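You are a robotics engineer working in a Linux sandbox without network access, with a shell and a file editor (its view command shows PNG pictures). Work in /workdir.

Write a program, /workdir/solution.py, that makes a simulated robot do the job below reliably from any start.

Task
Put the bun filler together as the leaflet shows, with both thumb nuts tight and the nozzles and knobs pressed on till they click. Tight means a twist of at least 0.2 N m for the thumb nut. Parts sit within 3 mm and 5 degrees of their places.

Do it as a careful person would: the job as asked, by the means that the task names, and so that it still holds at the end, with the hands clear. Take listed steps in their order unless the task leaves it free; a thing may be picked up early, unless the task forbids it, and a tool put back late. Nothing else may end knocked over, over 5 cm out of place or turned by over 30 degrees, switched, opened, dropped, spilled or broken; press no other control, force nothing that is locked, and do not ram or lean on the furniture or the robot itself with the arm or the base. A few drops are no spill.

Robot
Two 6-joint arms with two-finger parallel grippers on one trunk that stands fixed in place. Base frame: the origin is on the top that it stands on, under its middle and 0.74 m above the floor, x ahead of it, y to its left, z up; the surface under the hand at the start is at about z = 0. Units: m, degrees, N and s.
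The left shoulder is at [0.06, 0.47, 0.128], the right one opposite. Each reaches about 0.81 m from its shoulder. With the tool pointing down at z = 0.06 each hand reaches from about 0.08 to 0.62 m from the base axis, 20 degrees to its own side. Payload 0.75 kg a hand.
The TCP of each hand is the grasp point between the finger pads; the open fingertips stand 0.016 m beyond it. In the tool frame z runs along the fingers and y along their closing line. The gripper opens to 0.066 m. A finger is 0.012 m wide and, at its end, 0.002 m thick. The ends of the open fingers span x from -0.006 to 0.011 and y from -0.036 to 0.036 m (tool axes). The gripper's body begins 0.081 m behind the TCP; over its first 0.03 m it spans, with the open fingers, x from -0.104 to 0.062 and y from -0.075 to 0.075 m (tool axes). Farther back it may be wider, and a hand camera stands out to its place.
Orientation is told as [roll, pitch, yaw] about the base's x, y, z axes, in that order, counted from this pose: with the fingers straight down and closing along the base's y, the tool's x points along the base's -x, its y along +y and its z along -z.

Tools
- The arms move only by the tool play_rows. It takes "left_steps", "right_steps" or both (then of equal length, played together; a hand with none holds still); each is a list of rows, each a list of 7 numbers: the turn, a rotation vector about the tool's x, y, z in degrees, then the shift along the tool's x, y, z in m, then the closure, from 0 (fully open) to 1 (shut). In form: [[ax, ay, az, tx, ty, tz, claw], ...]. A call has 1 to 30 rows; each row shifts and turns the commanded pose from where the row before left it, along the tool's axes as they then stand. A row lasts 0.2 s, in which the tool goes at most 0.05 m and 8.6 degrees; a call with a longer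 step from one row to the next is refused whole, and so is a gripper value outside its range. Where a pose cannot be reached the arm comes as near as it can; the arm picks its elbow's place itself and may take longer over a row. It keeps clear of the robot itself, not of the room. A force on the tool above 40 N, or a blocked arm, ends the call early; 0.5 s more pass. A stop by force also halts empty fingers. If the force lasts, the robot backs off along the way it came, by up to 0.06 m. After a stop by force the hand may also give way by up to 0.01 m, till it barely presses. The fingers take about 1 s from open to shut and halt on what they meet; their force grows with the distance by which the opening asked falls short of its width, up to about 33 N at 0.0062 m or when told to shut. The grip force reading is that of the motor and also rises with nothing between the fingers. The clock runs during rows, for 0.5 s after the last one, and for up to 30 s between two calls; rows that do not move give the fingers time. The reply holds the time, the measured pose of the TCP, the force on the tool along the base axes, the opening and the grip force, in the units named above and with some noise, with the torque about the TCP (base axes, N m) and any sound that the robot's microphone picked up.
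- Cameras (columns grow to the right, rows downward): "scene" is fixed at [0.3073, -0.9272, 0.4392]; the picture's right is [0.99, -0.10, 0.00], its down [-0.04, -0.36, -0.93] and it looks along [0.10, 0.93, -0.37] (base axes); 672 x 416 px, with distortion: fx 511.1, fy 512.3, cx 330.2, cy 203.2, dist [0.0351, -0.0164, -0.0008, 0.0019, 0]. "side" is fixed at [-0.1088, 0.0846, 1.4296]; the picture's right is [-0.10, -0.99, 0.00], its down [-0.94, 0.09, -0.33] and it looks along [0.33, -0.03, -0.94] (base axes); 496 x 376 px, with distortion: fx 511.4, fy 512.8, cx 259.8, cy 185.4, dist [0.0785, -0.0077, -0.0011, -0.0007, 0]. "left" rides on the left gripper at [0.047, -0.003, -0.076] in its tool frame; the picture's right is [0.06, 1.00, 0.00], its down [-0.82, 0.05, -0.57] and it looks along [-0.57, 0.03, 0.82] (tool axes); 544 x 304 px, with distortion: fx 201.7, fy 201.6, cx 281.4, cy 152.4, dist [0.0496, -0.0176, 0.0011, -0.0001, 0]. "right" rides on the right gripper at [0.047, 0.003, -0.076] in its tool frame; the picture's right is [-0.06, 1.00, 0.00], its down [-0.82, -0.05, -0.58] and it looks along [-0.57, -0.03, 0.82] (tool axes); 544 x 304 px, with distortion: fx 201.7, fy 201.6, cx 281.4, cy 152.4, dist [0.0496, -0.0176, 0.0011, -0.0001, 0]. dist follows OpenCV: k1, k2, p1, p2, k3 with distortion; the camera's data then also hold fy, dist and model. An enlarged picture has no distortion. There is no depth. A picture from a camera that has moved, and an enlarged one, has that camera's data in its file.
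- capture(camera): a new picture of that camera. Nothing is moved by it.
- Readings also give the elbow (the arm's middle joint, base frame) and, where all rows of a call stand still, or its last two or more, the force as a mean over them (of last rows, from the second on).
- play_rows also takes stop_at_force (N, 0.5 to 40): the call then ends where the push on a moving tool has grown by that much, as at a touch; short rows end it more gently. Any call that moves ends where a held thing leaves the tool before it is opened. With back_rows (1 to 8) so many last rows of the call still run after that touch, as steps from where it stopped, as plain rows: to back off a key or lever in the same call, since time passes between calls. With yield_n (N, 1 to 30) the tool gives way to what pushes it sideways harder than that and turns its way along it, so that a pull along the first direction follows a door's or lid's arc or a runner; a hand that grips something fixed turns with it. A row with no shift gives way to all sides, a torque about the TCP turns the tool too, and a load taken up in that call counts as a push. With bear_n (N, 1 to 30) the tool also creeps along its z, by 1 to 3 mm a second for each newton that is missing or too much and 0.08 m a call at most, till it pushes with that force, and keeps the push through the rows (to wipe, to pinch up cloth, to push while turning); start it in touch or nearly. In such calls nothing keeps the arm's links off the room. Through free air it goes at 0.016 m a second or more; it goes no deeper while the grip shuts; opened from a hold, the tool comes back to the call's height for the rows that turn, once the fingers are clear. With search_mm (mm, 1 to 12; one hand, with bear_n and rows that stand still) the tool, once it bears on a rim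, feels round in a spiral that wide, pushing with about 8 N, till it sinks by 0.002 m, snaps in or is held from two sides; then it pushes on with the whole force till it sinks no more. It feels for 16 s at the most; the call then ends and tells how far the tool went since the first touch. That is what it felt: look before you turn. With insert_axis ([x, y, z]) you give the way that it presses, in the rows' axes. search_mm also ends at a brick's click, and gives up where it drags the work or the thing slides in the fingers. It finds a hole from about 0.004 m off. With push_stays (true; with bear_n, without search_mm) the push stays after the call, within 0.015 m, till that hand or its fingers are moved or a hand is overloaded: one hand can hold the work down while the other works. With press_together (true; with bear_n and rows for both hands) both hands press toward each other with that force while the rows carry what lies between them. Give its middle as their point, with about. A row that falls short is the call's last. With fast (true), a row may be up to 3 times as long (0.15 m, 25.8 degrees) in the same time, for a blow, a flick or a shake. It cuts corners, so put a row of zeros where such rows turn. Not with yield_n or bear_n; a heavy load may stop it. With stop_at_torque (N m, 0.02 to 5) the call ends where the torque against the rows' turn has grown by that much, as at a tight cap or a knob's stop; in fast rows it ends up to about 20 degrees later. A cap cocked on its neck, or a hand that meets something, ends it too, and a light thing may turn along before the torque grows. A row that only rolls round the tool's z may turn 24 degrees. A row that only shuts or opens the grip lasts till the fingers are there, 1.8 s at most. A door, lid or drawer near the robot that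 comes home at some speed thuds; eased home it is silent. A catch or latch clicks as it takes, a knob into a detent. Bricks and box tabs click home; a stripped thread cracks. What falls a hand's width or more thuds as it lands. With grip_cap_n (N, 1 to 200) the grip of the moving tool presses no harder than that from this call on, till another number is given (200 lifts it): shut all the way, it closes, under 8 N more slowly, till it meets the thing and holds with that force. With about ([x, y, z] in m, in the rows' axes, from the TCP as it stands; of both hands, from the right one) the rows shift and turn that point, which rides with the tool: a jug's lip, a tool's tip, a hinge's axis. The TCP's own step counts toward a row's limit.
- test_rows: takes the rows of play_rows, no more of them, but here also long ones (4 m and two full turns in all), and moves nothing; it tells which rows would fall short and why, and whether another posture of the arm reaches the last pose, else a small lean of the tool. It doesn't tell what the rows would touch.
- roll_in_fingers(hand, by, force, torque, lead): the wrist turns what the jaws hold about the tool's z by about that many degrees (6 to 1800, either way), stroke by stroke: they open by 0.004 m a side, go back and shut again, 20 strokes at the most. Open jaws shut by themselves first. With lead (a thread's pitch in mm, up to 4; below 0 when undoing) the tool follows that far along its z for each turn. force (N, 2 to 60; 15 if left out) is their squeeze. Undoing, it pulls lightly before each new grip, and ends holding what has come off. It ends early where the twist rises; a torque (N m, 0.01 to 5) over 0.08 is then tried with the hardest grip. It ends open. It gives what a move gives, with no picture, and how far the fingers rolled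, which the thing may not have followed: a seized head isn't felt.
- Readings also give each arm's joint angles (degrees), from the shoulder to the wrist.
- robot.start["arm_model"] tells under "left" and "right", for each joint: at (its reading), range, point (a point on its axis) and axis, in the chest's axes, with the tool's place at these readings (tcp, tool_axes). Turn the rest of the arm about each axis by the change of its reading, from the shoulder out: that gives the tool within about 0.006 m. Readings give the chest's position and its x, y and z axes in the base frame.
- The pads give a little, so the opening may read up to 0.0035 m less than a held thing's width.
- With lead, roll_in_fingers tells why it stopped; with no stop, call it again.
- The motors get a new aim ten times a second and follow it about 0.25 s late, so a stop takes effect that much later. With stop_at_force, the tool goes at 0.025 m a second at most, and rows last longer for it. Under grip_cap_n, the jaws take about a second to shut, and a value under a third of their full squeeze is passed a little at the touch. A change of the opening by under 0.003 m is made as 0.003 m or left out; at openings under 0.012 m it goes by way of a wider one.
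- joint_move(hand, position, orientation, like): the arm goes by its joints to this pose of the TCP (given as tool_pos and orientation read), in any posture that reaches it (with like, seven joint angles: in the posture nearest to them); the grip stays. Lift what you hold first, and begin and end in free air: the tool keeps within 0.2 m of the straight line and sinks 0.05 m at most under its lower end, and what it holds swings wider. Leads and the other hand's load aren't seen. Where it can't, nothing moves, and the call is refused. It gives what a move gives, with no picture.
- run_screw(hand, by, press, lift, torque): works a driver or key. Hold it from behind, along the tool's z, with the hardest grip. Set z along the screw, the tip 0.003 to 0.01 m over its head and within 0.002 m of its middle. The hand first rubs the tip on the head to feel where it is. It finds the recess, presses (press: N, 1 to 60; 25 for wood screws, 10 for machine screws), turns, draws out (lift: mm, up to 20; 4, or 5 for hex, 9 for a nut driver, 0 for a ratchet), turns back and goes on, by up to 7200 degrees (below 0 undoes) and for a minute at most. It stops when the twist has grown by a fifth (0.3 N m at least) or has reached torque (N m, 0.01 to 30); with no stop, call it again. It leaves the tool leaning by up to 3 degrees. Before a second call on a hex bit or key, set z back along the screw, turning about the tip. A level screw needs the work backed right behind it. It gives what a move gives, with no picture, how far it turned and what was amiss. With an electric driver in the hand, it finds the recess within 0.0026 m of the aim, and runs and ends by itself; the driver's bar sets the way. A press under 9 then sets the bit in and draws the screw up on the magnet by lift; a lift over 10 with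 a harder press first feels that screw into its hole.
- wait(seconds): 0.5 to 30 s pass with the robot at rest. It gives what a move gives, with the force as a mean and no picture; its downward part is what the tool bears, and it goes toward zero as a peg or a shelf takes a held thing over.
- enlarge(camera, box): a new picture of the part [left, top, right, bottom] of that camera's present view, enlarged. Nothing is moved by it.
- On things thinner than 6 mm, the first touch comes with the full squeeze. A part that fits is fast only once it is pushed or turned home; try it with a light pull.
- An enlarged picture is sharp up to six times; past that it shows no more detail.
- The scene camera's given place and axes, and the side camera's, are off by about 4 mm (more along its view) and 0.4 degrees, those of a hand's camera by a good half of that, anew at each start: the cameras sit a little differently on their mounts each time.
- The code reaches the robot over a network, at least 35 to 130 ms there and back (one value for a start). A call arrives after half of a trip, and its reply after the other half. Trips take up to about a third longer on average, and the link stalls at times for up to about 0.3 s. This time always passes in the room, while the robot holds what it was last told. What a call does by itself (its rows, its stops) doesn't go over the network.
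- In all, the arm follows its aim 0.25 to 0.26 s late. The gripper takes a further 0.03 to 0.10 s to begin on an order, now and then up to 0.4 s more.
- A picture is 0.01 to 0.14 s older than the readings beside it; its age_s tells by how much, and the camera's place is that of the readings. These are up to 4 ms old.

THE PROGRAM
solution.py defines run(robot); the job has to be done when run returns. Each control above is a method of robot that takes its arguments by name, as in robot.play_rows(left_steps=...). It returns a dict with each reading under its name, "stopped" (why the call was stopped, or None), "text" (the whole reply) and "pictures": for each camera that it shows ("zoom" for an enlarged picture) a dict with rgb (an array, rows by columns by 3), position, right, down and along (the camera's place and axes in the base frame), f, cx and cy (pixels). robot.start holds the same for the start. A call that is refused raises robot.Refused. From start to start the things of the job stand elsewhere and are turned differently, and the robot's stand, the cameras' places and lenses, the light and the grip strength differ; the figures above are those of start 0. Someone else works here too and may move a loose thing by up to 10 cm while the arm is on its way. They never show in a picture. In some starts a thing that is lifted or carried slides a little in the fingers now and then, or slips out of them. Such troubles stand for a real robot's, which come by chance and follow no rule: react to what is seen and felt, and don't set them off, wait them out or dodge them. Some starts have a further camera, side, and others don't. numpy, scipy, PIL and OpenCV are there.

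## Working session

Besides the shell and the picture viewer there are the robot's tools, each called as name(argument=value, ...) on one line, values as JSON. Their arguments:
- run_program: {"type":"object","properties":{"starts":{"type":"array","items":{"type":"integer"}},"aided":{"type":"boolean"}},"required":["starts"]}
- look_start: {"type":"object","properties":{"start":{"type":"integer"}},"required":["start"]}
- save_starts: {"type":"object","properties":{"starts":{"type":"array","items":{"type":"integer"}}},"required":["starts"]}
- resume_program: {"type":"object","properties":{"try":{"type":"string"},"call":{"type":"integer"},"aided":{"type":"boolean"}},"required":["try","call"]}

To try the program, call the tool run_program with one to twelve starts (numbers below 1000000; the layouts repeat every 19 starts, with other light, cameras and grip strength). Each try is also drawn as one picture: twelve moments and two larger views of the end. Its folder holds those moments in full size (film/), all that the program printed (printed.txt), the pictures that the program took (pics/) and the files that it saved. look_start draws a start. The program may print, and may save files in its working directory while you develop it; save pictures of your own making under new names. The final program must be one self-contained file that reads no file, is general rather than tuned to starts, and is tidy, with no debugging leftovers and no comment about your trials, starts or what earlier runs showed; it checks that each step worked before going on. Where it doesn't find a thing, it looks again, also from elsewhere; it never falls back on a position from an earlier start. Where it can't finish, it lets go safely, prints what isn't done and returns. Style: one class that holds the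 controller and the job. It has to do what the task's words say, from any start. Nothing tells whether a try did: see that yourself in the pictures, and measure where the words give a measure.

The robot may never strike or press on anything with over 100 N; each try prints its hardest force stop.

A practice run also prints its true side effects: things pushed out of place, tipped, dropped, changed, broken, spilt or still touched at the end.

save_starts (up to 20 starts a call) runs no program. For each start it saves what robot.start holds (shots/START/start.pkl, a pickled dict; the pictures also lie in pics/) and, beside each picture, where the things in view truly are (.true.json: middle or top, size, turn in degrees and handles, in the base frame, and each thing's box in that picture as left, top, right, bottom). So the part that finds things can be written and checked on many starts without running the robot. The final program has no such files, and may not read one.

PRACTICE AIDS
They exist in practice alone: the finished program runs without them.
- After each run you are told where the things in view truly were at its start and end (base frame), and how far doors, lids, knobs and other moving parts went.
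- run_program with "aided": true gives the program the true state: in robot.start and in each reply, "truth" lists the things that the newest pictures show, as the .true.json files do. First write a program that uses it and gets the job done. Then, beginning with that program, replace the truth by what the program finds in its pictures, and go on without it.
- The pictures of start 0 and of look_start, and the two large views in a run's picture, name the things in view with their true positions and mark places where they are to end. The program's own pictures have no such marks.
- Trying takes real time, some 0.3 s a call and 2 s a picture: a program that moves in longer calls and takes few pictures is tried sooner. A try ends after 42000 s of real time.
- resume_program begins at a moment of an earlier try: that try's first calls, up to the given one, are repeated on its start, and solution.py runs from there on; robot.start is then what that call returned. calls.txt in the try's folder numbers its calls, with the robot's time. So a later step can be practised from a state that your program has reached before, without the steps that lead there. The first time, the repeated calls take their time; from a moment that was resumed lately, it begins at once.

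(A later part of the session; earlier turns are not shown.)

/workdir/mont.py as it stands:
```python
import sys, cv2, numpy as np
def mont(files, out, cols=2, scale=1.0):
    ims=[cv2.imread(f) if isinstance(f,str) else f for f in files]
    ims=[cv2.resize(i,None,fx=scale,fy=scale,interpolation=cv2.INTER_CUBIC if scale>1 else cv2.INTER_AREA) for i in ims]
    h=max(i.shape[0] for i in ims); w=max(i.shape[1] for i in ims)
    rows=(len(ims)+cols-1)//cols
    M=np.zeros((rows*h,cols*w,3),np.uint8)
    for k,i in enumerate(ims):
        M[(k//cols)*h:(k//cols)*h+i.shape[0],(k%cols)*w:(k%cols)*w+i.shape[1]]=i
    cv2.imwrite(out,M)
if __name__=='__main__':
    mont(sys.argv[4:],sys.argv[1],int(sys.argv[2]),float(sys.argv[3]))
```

run_program(starts=[0])

```text
start 0: the program ran to its end; ended at 39 s after 59 calls; force stops 0; side effects: none; picture: runs/004_start0/film.png
truly, at the start (base frame, m): filler base middle [0.404, 0.005, 0.076], turned -90.0 degrees; inlet valve middle [0.282, 0.111, 0.011], turned -2.0 degrees; outlet valve middle [0.475, -0.188, 0.011], turned 172.0 degrees; pump barrel middle [0.193, 0.233, 0.035], turned -137.0 degrees; piston middle [0.638, -0.284, 0.044], turned 81.0 degrees; rod guide middle [0.47, -0.263, 0.008], turned 119.0 degrees; inlet valve middle [0.323, -0.285, 0.011], turned 68.0 degrees; outlet valve middle [0.444, -0.332, 0.011], turned -169.0 degrees; pump barrel middle [0.245, 0.395, 0.035], turned -36.0 degrees; piston middle [0.156, -0.262, 0.044], turned -156.0 degrees; rod guide middle [0.513, -0.074, 0.008], turned -97.0 degrees; clamp plate middle [0.17, 0.075, 0.005], turned 67.0 degrees; push bar middle [0.381, 0.266, 0.007], turned -153.0 degrees; hopper lid middle [0.585, 0.338, 0.018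], turned 109.0 degrees; thumb nut middle [0.34, -0.228, 0.011], turned 26.0 degrees; nozzle middle [0.169, -0.168, 0.018], turned 114.0 degrees
truly, at the end (base frame, m): filler base middle [0.404, 0.005, 0.076], turned -90.0 degrees; inlet valve middle [0.282, 0.111, 0.011], turned -2.0 degrees; outlet valve middle [0.475, -0.188, 0.011], turned 172.0 degrees; pump barrel middle [0.193, 0.233, 0.035], turned -137.0 degrees; piston middle [0.638, -0.284, 0.044], turned 81.0 degrees; rod guide middle [0.47, -0.263, 0.008], turned 119.0 degrees; inlet valve middle [0.323, -0.285, 0.011], turned 68.0 degrees; outlet valve middle [0.444, -0.332, 0.011], turned -169.0 degrees; pump barrel middle [0.245, 0.395, 0.035], turned -36.0 degrees; piston middle [0.156, -0.262, 0.044], turned -156.0 degrees; rod guide middle [0.513, -0.074, 0.008], turned -97.0 degrees; clamp plate middle [0.17, 0.075, 0.005], turned 67.0 degrees; push bar middle [0.381, 0.266, 0.007], turned -153.0 degrees; hopper lid middle [0.585, 0.338, 0.018], turned 109.0 degrees; thumb nut middle [0.34, -0.228, 0.011], turned 26.0 degrees; nozzle middle [0.169, -0.168, 0.018], turned 114.0 degrees
6.0]
left_elbow: [-0.0322, 0.4797, 0.4201]
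right_tool_pos: [0.3015, -0.2984, 0.2416]
right_orientation: [-0.3, 1.8, 30.0]
right_force: [4.7, 3.7, 3.0]
right_torque: [-0.15, 0.19, -0.03]
right_gripper_width: 0.066
right_gripper_force: 0.0
right_joint angles: [35.5, -10.7, 0.0, 99.2, -0.1, 93.3, 5.4]
right_elbow: [0.0619, -0.468, 0.4339]
chest position: [0.0001, -0.0, 0.1281]
chest axes: [[1.0, 0.0001, 0.0], [-0.0001, 1.0, 0.0], [0.0, 0.0, 1.0]]
time_s: 37.7
left_tool_pos: [0.253, 0.45, 0.2971]
left_orientation: [0.2, 0.7, 0.0]
left_force: [4.4, -1.3, 2.4]
left_torque: [0.06, -0.18, 0.04]
left_gripper_width: 0.066
left_gripper_force: 0.1
left_joint angles: [6.0, -29.0, 0.0, 104.1, -0.1, 105.7, 5.9]
left_elbow: [-0.0328, 0.48, 0.4188]
right_tool_pos: [0.2543, -0.449, 0.2965]
right_orientation: [-0.1, 0.8, 0.2]
right_force: [5.9, 1.6, 4.2]
right_torque: [-0.02, -0.21, -0.02]
right_gripper_width: 0.066
right_gripper_force: 0.0
right_joint angles: [6.3, -28.7, 0.0, 103.9, -0.1, 105.6, 6.0]
right_elbow: [-0.0311, -0.48, 0.42]
chest position: [0.0001, -0.0, 0.1281]
chest axes: [[1.0, 0.0, 0.0], [0.0, 1.0, 0.0], [0.0, 0.0, 1.0]]
dict_keys(['stopped', 'text', 'taken', 'pictures']) taken 0.4836280345916748
scene [0.404, -0.08, 0.04] 6.00 times; it has an f, cx and cy of its own 0.35408544540405273
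scene [0.404, 0.12, 0.1] 6.00 times; it has an f, cx and cy of its own 0.32821083068847656
scene [0.2, 0.3, 0.035] 6.01 times; it has an f, cx and cy of its own 0.41121721267700195
scene [0.638, -0.284, 0.044] 6.03 times; it has an f, cx and cy of its own 0.3154327869415283
scene [0.46, -0.28, 0.01] 6.02 times; it has an f, cx and cy of its own 0.32628560066223145
scene [0.17, 0.075, 0.005] 6.02 times; it has an f, cx and cy of its own 0.31868886947631836
scene [0.585, 0.338, 0.018] 6.01 times; it has an f, cx and cy of its own 0.39069533348083496
scene [0.3, -0.26, 0.011] 6.01 times; it has an f, cx and cy of its own 0.31635284423828125
scene [0.169, -0.2, 0.03] 6.02 times; it has an f, cx and cy of its own 0.33089780807495117
side [0.404, -0.07, 0.04] 6.01 times; it has an f, cx and cy of its own 0.3463888168334961
side [0.404, 0.08, 0.1] 6.00 times; it has an f, cx and cy of its own 0.2755110263824463
side [0.17, 0.075, 0.005] 6.00 times; it has an f, cx and cy of its own 0.2758185863494873
side [0.381, 0.266, 0.007] 6.01 times; it has an f, cx and cy of its own 0.27327680587768555
side [0.22, -0.17, 0.02] 6.01 times; it has an f, cx and cy of its own 0.2750513553619385
```

```bash
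cd /workdir; head -75 runs/004_start0/printed.txt | cut -c1-260; ls runs/004_start0/pics | grep png | tr '\n' ' '
```

```text
/workdir/runs/004_start0 ['.link', 'solution.py', 'printed.txt', 'pics'] True 2 3.13.15 (main, Aug  5 2026, 12:25:43) [GCC 15.3.0] 4.12.0
[0, 0, 0, 0, 0, 0, 0] 1 -> 0.8 [0.2797, -0.0758, 0.2651] [-0.6, 0.2, 0.0] [60.9, 21.2, 0.0, 53.6, -0.1, 105.8, 60.9] [-2.6, -4.6, -3.1] None [] 0.54
time_s: 0.8
left_tool_pos: [0.3194, 0.1543, 0.2322]
left_orientation: [0.5, 0.4, -0.1]
left_force: [1.9, -0.7, 2.4]
left_mean force: [1.11, -1.31, 1.2]
left_torque: [0.18, 0.17, -0.01]
left_gripper_width: 0.066
left_gripper_force: 0.0
left_joint angles: [50.6, 10.2, 0.0, 76.2, 0.0, 94.4, 50.5]
left_elbow: [0.131, 0.3839, 0.4129]
right_tool_pos: [0.2797, -0.0758, 0.2651]
right_orientation: [-0.6, 0.2, 0.0]
right_force: [-2.6, -4.6, -3.1]
right_mean force: [-1.98, -3.32, -2.78]
right_torque: [0.18, -0.06, 0.02]
right_gripper_width: 0.066
right_gripper_force: 0.0
right_joint angles: [60.9, 21.2, 0.0, 53.6, -0.1, 105.8, 60.9]
right_elbow: [0.14, -0.3267, 0.386]
right joints allow a turn about the tool's z of: [110.0, -230.0]
chest position: [0.0001, -0.0, 0.1281]
chest axes: [[1.0, 0.0, 0.0], [0.0, 1.0, 0.0], [0.0, 0.0, 1.0]]
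dict_keys(['stopped', 'text', 'time_s', 'left_tool_pos', 'left_orientation', 'left_force', 'left_mean force', 'left_torque', 'left_gripper_width', 'left_gripper_force', 'left_joint angles', 'left_elbow', 'right_tool_pos', 'right_orientation', 'right_force', 'r
[0, 0, 0, 0, 0, 0, 0] 1 -> 1.5 [0.2797, -0.0758, 0.2652] [-0.6, 0.2, 0.0] [60.9, 21.2, 0.0, 53.6, -0.1, 105.8, 60.9] [-1.5, -4.6, -3.3] None [] 0.5
[0, 0, 0, 0, 0, 0, 0] 5 -> 3.3 [0.2797, -0.0757, 0.2653] [-0.6, 0.1, 0.0] [60.9, 21.2, 0.0, 53.6, -0.1, 105.8, 60.9] [-2.1, -4.0, -3.3] None [] 1.01
[0, 0, 0, 0.02, 0, 0, 0] 3 -> 4.4 [0.223, -0.0725, 0.257] [-1.9, 0.6, 0.0] [67.8, 16.5, 0.0, 62.4, -0.1, 103.1, 67.7] [5.1, 11.7, 6.0] None [] 0.76
[0, 0, 0, 0, 0, 0, 0] 3 -> 5.6 [0.2222, -0.0727, 0.2566] [-1.9, 0.6, 0.0] [67.9, 16.4, 0.0, 62.6, -0.2, 103.0, 67.8] [4.8, 11.0, 4.0] None [] 0.73
[0, 0, 0, -0.001, 0, 0, 0] 1 -> 6.4 [0.2222, -0.0728, 0.2568] [-1.9, 0.6, 0.0] [67.9, 16.4, 0.0, 62.6, -0.2, 103.0, 67.8] [3.7, 5.7, 1.4] None [] 0.63
[0, 0, 0, -0.001, 0, 0, 0] 1 -> 7.2 [0.2222, -0.0727, 0.2569] [-1.8, 0.5, 0.0] [67.9, 16.3, 0.0, 62.6, -0.2, 103.0, 67.8] [3.9, 8.5, 3.7] None [] 0.5
[0, 0, 0, -0.001, 0, 0, 0] 1 -> 8.0 [0.2222, -0.0727, 0.2566] [-1.8, 0.5, 0.0] [67.9, 16.3, 0.0, 62.7, -0.2, 102.9, 67.8] [4.5, 12.3, 5.9] None [] 0.49
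[0, 0, 0, -0.001, 0, 0, 0] 1 -> 8.7 [0.2227, -0.0729, 0.2567] [-1.8, 0.5, 0.0] [67.8, 16.3, 0.0, 62.7, -0.2, 102.8, 67.7] [4.1, 9.9, 4.8] None [] 0.5
[0, 0, 0, -0.001, 0, 0, 0] 1 -> 9.5 [0.2231, -0.073, 0.2567] [-1.8, 0.5, 0.0] [67.7, 16.3, 0.0, 62.8, -0.2, 102.8, 67.6] [3.5, 10.2, 4.1] None [] 0.49
[0, 0, 0, -0.001, 0, 0, 0] 1 -> 10.3 [0.2243, -0.0735, 0.257] [-1.8, 0.5, 0.0] [67.6, 16.3, 0.0, 62.7, -0.2, 102.8, 67.5] [0.8, 2.4, -1.7] None [] 0.51
[0, 0, 0, -0.001, 0, 0, 0] 1 -> 11.0 [0.2245, -0.0735, 0.2571] [-1.7, 0.5, 0.0] [67.5, 16.2, 0.0, 62.7, -0.2, 102.8, 67.4] [0.4, 2.2, -1.5] None [] 0.49
[0, 0, 0, -0.001, 0, 0, 0] 1 -> 11.8 [0.2261, -0.0738, 0.258] [-1.6, 0.4, 0.0] [67.4, 16.2, 0.0, 62.6, -0.2, 102.8, 67.3] [-1.4, -1.9, -4.7] None [] 0.66
[0, 0, 0, 0, 0.001, 0, 0] 1 -> 12.6 [0.2263, -0.0731, 0.2598] [-1.3, 0.3, 0.0] [67.4, 16.2, 0.0, 62.2, -0.2, 102.9, 67.3] [-1.4, -3.5, -5.1] None [] 0.48
[0, 0, 0, 0, 0.001, 0, 0] 1 -> 13.3 [0.2266, -0.0728, 0.2614] [-1.1, 0.2, 0.0] [67.3, 16.2, 0.0, 62.0, -0.2, 102.9, 67.3] [-2.5, -5.5, -5.4] None [] 0.47
[0, 0, 0, 0, 0.001, 0, 0] 1 -> 14.1 [0.2266, -0.0728, 0.2616] [-1.1, 0.2, 0.0] [67.3, 16.2, 0.0, 61.9, -0.2, 102.9, 67.3] [-2.6, -4.4, -5.3] None [] 0.47
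[0, 0, 0, 0, 0.001, 0, 0] 1 -> 14.9 [0.2266, -0.0725, 0.2631] [-0.9, 0.2, 0.0] [67.3, 16.2, 0.0, 61.6, -0.2, 103.1, 67.3] [-3.3, -5.7, -5.3] None [] 0.47
[0, 0, 0, 0, 0.001, 0, 0] 1 -> 15.7 [0.2269, -0.0721, 0.2643] [-0.7, 0.1, 0.0] [67.3, 16.2, 0.0, 61.4, -0.2, 103.1, 67.3] [-3.4, -6.9, -6.2] None [] 0.48
[0, 0, 0, 0, 0.001, 0, 0] 1 -> 16.4 [0.227, -0.0716, 0.2675] [-0.4, -0.1, 0.0] [67.3, 16.2, 0.0, 60.7, -0.2, 103.4, 67.3] [-4.4, -8.7, -6.7] None [] 0.47
[0, 0, 0, 0, 0.001, 0, 0] 1 -> 17.2 [0.2273, -0.0714, 0.2684] [-0.3, -0.1, 0.0] [67.3, 16.3, 0.0, 60.5, -0.2, 103.5, 67.3] [-4.1, -10.1, -5.6] None [] 0.64
[0, 0, 0, 0, 0.001, 0, 0] 1 -> 18.0 [0.2277, -0.0701, 0.2691] [-0.2, -0.2, 0.0] [67.3, 16.5, 0.0, 60.0, -0.2, 103.7, 67.3] [-4.8, -10.2, -8.1] None [] 0.49
[0, 0, 0, 0, 0, 0.001, 0] 1 -> 18.8 [0.2277, -0.0696, 0.2681] [-0.3, -0.1, 0.0] [67.4, 16.7, 0.0, 59.9, -0.2, 103.7, 67.3] [-4.0, -11.5, -7.0] None [] 0.47
[0, 0, 0, 0, 0, 0.001, 0] 1 -> 19.5 [0.2277, -0.0695, 0.2681] [-0.3, -0.1, 0.0] [67.4, 16.7, 0.0, 59.9, -0.2, 103.6, 67.3] [-0.8, -1.8, 1.5] None [] 0.47
[0, 0, 0, 0, 0, 0.001, 0] 1 -> 20.3 [0.2275, -0.0687, 0.2674] [-0.1, -0.2, 0.0] [67.4, 16.7, 0.0, 60.0, -0.2, 103.4, 67.3] [1.9, 2.5, 4.1] None [] 0.47
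[0, 0, 0, 0, 0, 0.001, 0] 1 -> 21.1 [0.2274, -0.0684, 0.2672] [-0.1, -0.2, 0.0] [67.5, 16.7, 0.0, 60.0, -0.2, 103.3, 67.4] [0.1, 0.9, 4.0] None [] 0.49
[0, 0, 0, 0, 0, 0.001, 0] 1 -> 21.8 [0.2274, -0.0681, 0.2651] [-0.2, -0.2, 0.0] [67.5, 16.7, 0.0, 60.4, -0.2, 103.0, 67.4] [1.0, 3.1, 4.3] None [] 0.47
[0, 0, 0, 0, 0, 0.001, 0] 1 -> 22.6 [0.2272, -0.0684, 0.2632] [-0.4, -0.1, 0.0] [67.5, 16.7, 0.0, 60.8, -0.2, 102.8, 67.4] [0.9, 3.1, 4.0] None [] 0.64
[0, 0, 0, 0, 0, 0.001, 0] 1 -> 23.4 [0.2277, -0.0681, 0.2625] [-0.4, -0.1, 0.0] [67.5, 16.7, 0.0, 60.9, -0.2, 102.7, 67.4] [1.1, 2.1, 3.9] None [] 0.48
[0, 0, 0, 0, 0, 0.001, 0] 1 -> 24.1 [0.2275, -0.0684, 0.259] [-0.6, 0.0, 0.0] [67.5, 16.7, 0.0, 61.6, -0.2, 102.2, 67.4] [2.0, 4.6, 5.2] None [] 0.49
[0, 0, 0, 0, 0, -0.001, 0] 1 -> 24.9 [0.2274, -0.0684, 0.2588] [-0.6, 0.0, 0.0] [67.5, 16.7, 0.0, 61.7, -0.2, 102.2, 67.4] [2.2, 2.8, 3.0] None [] 0.49
[0, 0, 0, 0, 0, -0.001, 0] 1 -> 25.7 [0.2273, -0.0686, 0.2589] [-0.7, 0.0, 0.0] [67.5, 16.7, 0.0, 61.7, -0.2, 102.3, 67.4] [-1.2, -6.0, -4.8] None [] 0.48
[0, 0, 0, 0, 0, -0.001, 0] 1 -> 26.5 [0.2272, -0.0688, 0.259] [-0.8, 0.1, 0.0] [67.5, 16.7, 0.0, 61.6, -0.2, 102.4, 67.4] [-2.4, -7.0, -5.7] None [] 0.49
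[0, 0, 0, 0, 0, -0.001, 0] 1 -> 27.2 [0.2271, -0.0688, 0.262] [-0.6, 0.0, 0.0] [67.5, 16.8, 0.0, 61.0, -0.2, 102.8, 67.4] [-4.1, -8.3, -6.6] None [] 0.49
[0, 0, 0, 0, 0, -0.001, 0] 1 -> 28.0 [0.2271, -0.0688, 0.2623] [-0.6, 0.0, 0.0] [67.5, 16.8, 0.0, 60.9, -0.2, 102.9, 67.4] [-3.2, -7.8, -6.7] None [] 0.62
[0, 0, 0, 0, 0, -0.001, 0] 1 -> 28.8 [0.2272, -0.0688, 0.264] [-0.6, 0.0, 0.0] [67.5, 16.8, 0.0, 60.6, -0.2, 103.2, 67.4] [-4.5, -9.3, -6.2] None [] 0.46
[0, 0, 0, 0, 0, -0.001, 0] 1 -> 29.6 [0.227, -0.0689, 0.2662] [-0.5, -0.1, 0.0] [67.5, 16.8, 0.0, 60.1, -0.2, 103.5, 67.4] [-4.0, -8.7, -7.0] None [] 0.47
[0, 0, 0, 0, 0, -0.001, 0] 1 -> 30.3 [0.227, -0.0689, 0.2664] [-0.5, -0.1, 0.0] [67.5, 16.8, 0.0, 60.1, -0.2, 103.6, 67.4] [-3.5, -8.2, -5.4] None [] 0.47
[0, 0, 8, 0.04, 0, 0, 0] 1 -> 31.1 [0.1892, -0.0666, 0.2577] [-1.8, 0.0, -8.0] [72.4, 14.9, 0.0, 64.6, -0.3, 102.3, 80.3] [3.7, 12.0, 5.6] None [] 0.48
[0, 0, -8, -0.04, 0, 0, 0] 1 -> 31.9 [0.2219, -0.0746, 0.2703] [0.0, -0.4, -0.3] [67.9, 14.8, 0.0, 62.2, -0.3, 102.8, 68.0] [-3.3, -9.4, -6.2] None [] 0.47
{'stopped': None, 'text': 'right hand would fall short: row 1 (row 1: joint 5 at its end (1 is at the shoulder); short by 0.359 m and 0.0 degrees; no clear posture reaches the last pose from here)', 'right hand would fall short': 'row 1 (row 1: joint 5 at its 
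time_s: 33.5
left_tool_pos: [0.3196, 0.1543, 0.2321]
left_orientation: [0.5, 0.3, -0.1]
left_force: [-0.8, -0.3, 0.2]
left_torque: [-0.01, 0.02, 0.02]
left_gripper_width: 0.066
left_gripper_force: 0.1
left_joint angles: [50.6, 10.1, 0.0, 76.3, 0.0, 94.2, 50.5]
left_elbow: [0.131, 0.3839, 0.4129]
right_tool_pos: [0.3016, -0.2972, 0.2422]
right_orientation: [-0.3, 1.8, 30.0]
000_left.png 000_right.png 000_scene.png 000_side.png 051_scene.png 052_zoom.png 053_zoom.png 054_zoom.png 055_zoom.png 056_zoom.png 057_zoom.png 058_zoom.png 059_zoom.png 060_zoom.png 061_zoom.png 062_zoom.png 063_zoom.png 064_zoom.png 065_zoom.png 
```

```bash
cd /workdir; P=runs/004_start0/pics; python3 mont.py v/a.png 3 1 $P/05[2-9]_zoom.png $P/060_zoom.png; python3 mont.py v/b.png 3 1.3 $P/06[1-5]_zoom.png
```

```text
(no output)
```

View /workdir/v/a.png

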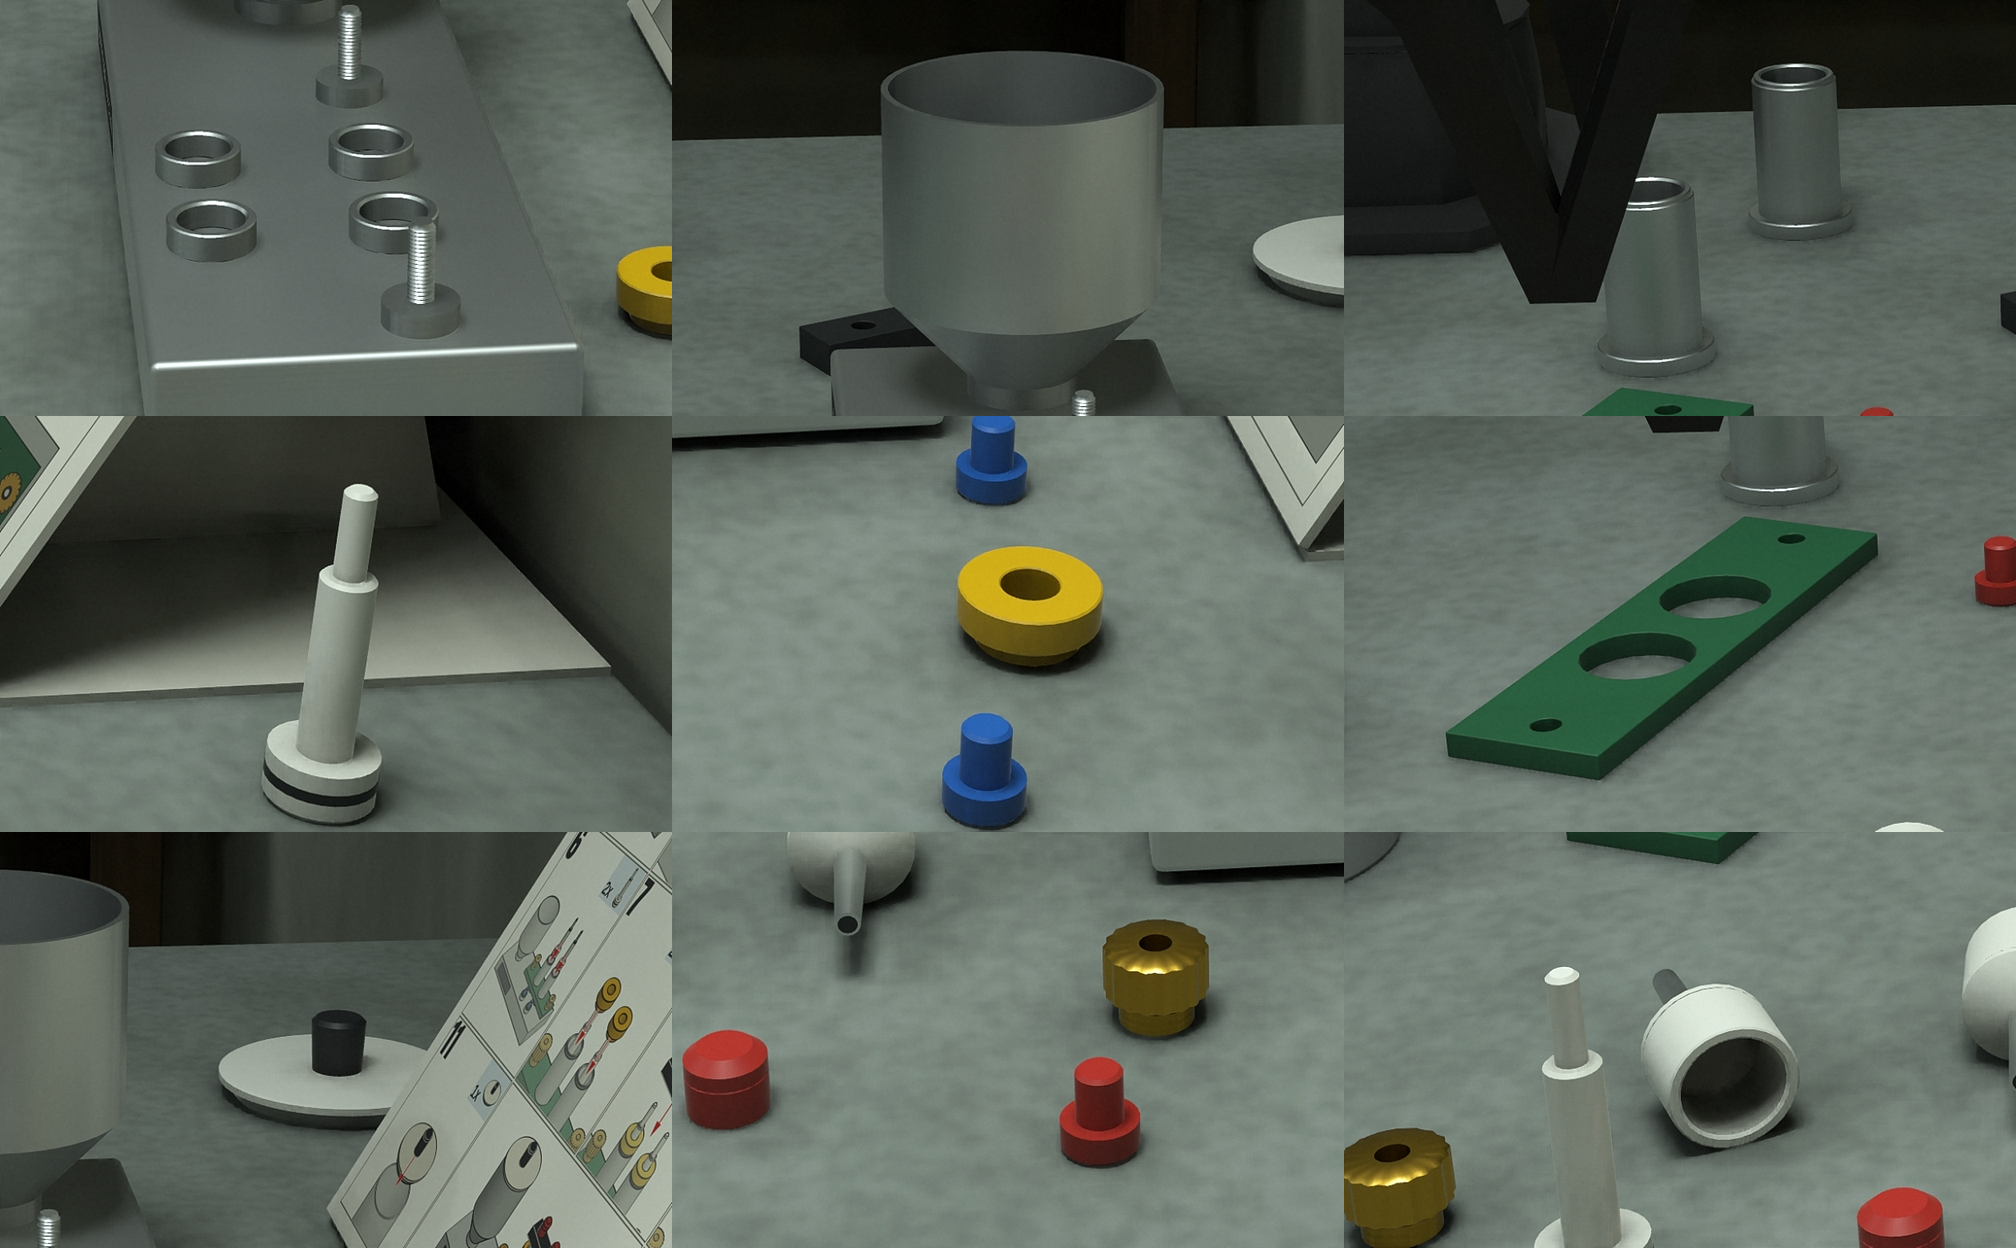

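View /workdir/v/b.png

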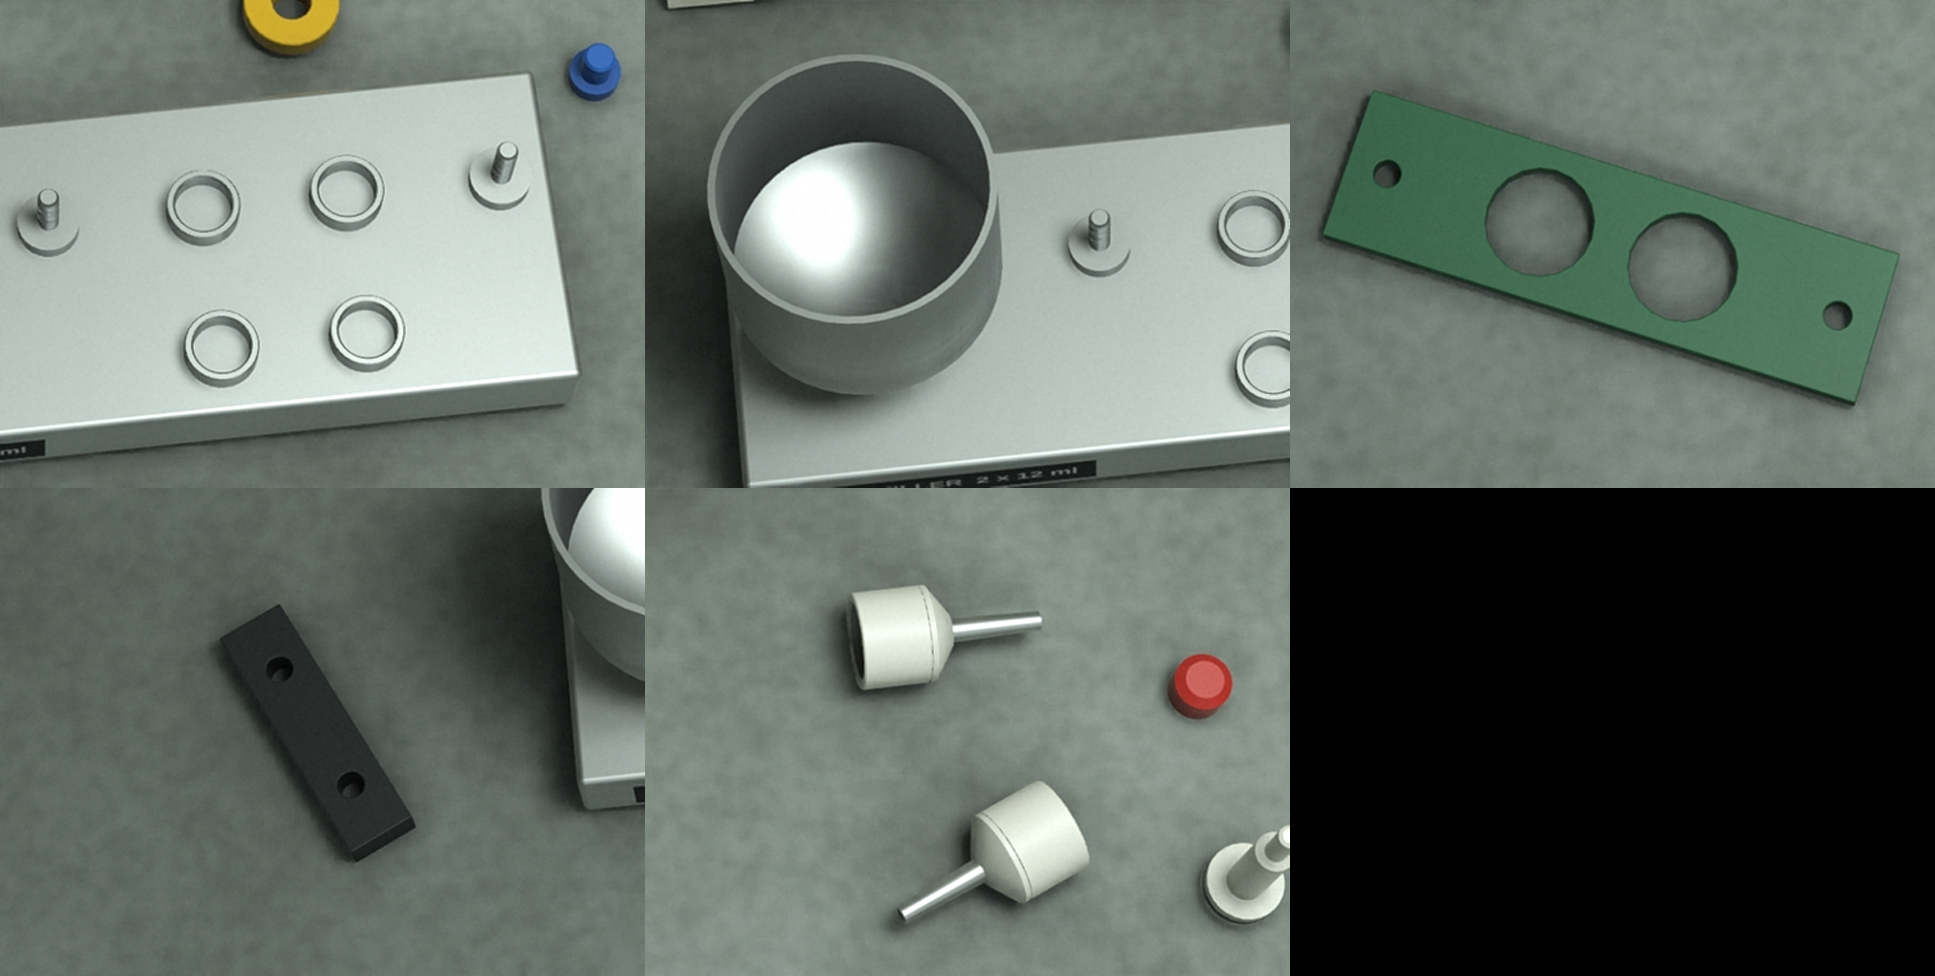

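```bash
mkdir -p /workdir/dev; cd /workdir/dev; cat > kin.py <<'EOF'
import numpy as np
from scipy.spatial.transform import Rotation as Rot
DOWN=np.diag([-1.,1,-1])
def rotv(v): return Rot.from_rotvec(v).as_matrix()
def logR(R): return Rot.from_matrix(R).as_rotvec()
def Rz(a): c,s=np.cos(a),np.sin(a); return np.array([[c,-s,0],[s,c,0],[0,0,1.]])
def Ry(a): c,s=np.cos(a),np.sin(a); return np.array([[c,0,s],[0,1,0],[-s,0,c]])
def Rx(a): c,s=np.cos(a),np.sin(a); return np.array([[1,0,0],[0,c,-s],[0,s,c]])
def pose(R=np.eye(3),p=(0,0,0)):
    T=np.eye(4); T[:3,:3]=R; T[:3,3]=p; return T
def inv(T): return pose(T[:3,:3].T,-T[:3,:3].T@T[:3,3])
def from_rpy(p,o): return pose(Rot.from_euler('xyz',o,degrees=True).as_matrix()@DOWN,p)
def to_rpy(T): return Rot.from_matrix(T[:3,:3]@DOWN).as_euler('xyz',degrees=True)
UP=0.30585; BEND=np.radians(11.227); FORE=0.3; HAND=0.1997
def shoulder(h): return np.array([0.06,0.47 if h=='left' else -0.47,0.1281])
def fk(h,q):
    # q: azimuth, shoulder, elbow, forearm roll, wrist, hand roll (radians, same sense for both arms)
    R=Rz(q[0]); p=shoulder(h)+R@Ry(q[1]+BEND)[:,2]*UP
    R=R@Ry(q[1]+q[2]); p=p+R[:,2]*FORE
    R=R@Rz(q[3])@Ry(q[4])@Rz(q[5])
    return pose(R,p+R[:,2]*HAND)
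def ik(h,T):
    w=T[:3,3]-T[:3,2]*HAND-shoulder(h)
    a=np.arctan2(w[1],w[0]); r=np.hypot(w[0],w[1]); d=np.linalg.norm(w)
    e=np.arccos(np.clip((d*d-UP*UP-FORE*FORE)/(2*UP*FORE),-1,1))
    s=np.arctan2(r,w[2])-np.arctan2(FORE*np.sin(e),UP+FORE*np.cos(e))
    M=(Rz(a)@Ry(s+e)).T@T[:3,:3]
    return np.array([a,s-BEND,e+BEND,np.arctan2(M[1,2],M[0,2]),np.arccos(np.clip(M[2,2],-1,1)),np.arctan2(M[2,1],-M[2,0])])
def row(A,B,claw):
    D=inv(A)@B
    return [*np.degrees(logR(D[:3,:3])).tolist(),*D[:3,3].tolist(),claw]
def read(r,h): return from_rpy(r[h+'_tool_pos'],r[h+'_orientation'])
EOF
python3 - <<'EOF'
from kin import *
import pickle
np.set_printoptions(precision=2,suppress=True)
for s in range(0,19,4):
    d=pickle.load(open(f'../shots/{s}/start.pkl','rb'))
    for h in ('left','right'):
        print(h,np.degrees(ik(h,read(d,h))),d['arm_model'][h]['at'], d[h+'_tool_pos'], d[h+'_orientation'])
EOF
cd ..; cat > solution.py <<'EOF'
import sys; sys.path.insert(0,'/workdir/dev')
from kin import *
import pickle
def run(robot):
    np.set_printoptions(precision=2,suppress=True,linewidth=200)
    log=[]
    cmd={}
    for h,p,o in (('left',[0.3,0.3,0.25],[0,0,-30]),('right',[0.36,-0.13,0.2],[0,0,40])):
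        r=robot.joint_move(hand=h, position=p, orientation=o); cmd[h]=from_rpy(p,o)
    def go(qs):
        rows={h:[] for h in cmd}
        for dq in qs:
            for h in cmd:
                T=fk(h,q0[h]+np.radians(dq)); rows[h].append(row(cmd[h],T,0)); cmd[h]=T
        r=robot.play_rows(left_steps=rows['left'],right_steps=rows['right'])
        e={h:np.degrees(ik(h,read(r,h))-q0[h]) for h in cmd}
        log.append((qs,e,{k:v for k,v in r.items() if k!='text'}))
        print(np.round(qs[-1][0],2),len(qs),e['left']-qs[-1],e['right']-qs[-1],r['stopped'])
    q0={h:ik(h,cmd[h]) for h in cmd}
    s=np.array([1,-1,1,1,1,1.])
    x=0
    go([0*s])
    def steps(d,n,m=1):
        nonlocal x
        for i in range(n):
            go([(x+d*(k+1)/m)*s for k in range(m)]); x+=d
    steps(4,1,4); steps(0,2); steps(-0.25,16); steps(0.25,16); steps(-4,1,4); steps(4,1,2); steps(-4,1,10); steps(0,1); steps(4,1,20); steps(-1,4); steps(1,4)
    steps(-0.1,30)
    for amp in (2,1.5,3):
        steps(3,1,3); steps(-3,1,3)
        seq=[]
        for k,a in enumerate(np.linspace(amp,0,7)):
            seq+= [(x+a*(-1)**k)*s*1.0]*2 if k else [(x+a/2)*s,(x+a)*s]
        seq2=[seq[0]]
        for q in seq[1:]:
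            if np.abs(q-seq2[-1]).max()>2.5: seq2.append((q+seq2[-1])/2)
            seq2.append(q)
        go(seq2)
    pickle.dump(log,open('log.pkl','wb'))
EOF
```

```text
left [-50.64  10.15  76.22   0.07  94.35 -50.53] [50.62, 10.15, 0.0, 76.18, -0.01, 94.42, 50.49] [0.3192, 0.1544, 0.2322] [0.6, 0.4, -0.1]
right [ 60.92  21.18  53.66  -0.12 105.78  60.89] [60.9, 21.2, 0.0, 53.63, -0.1, 105.77, 60.87] [0.2797, -0.0758, 0.2651] [-0.6, 0.2, 0.0]
left [-35.73 -15.85  90.26   0.07 106.01 -35.61] [35.67, -15.84, 0.0, 90.24, -0.03, 106.06, 35.53] [0.2735, 0.3167, 0.3139] [0.3, 0.3, -0.1]
right [ 0.04 -3.84 99.05 -0.1  85.39  0.05] [0.08, -3.84, 0.0, 99.04, -0.15, 85.41, 0.09] [0.396, -0.4701, 0.2045] [-0.1, 0.6, 0.0]
left [-60.26  17.67  55.71  -0.1  107.26 -60.19] [60.24, 17.72, 0.0, 55.6, 0.12, 107.39, 60.17] [0.2745, 0.0938, 0.282] [0.5, 0.4, -0.1]
right [50.92 11.74 73.93 -0.01 94.97 50.82] [50.9, 11.76, 0.0, 73.89, 0.04, 94.98, 50.72] [0.3224, -0.1469, 0.2327] [-0.5, 0.4, 0.1]
left [-51.95  17.75  65.16  -0.01  97.73 -51.95] [51.94, 17.71, 0.0, 65.2, 0.02, 97.74, 51.87] [0.3334, 0.1206, 0.233] [0.5, 0.4, 0.0]
right [ 49.68   4.51  75.24   0.05 100.82  49.58] [49.69, 4.53, 0.0, 75.17, 0.04, 100.88, 49.58] [0.3033, -0.1831, 0.2762] [-0.4, 0.4, 0.1]
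left [-51.37  14.58  69.94  -0.06  96.04 -51.27] [51.36, 14.56, 0.0, 69.92, 0.11, 96.1, 51.19] [0.3282, 0.1341, 0.2324] [0.4, 0.4, -0.1]
right [ 50.72  11.1   67.5   -0.15 102.05  50.69] [50.7, 11.17, 0.0, 67.37, -0.14, 102.15, 50.56] [0.3187, -0.1545, 0.2706] [-0.6, 0.3, 0.0]
```

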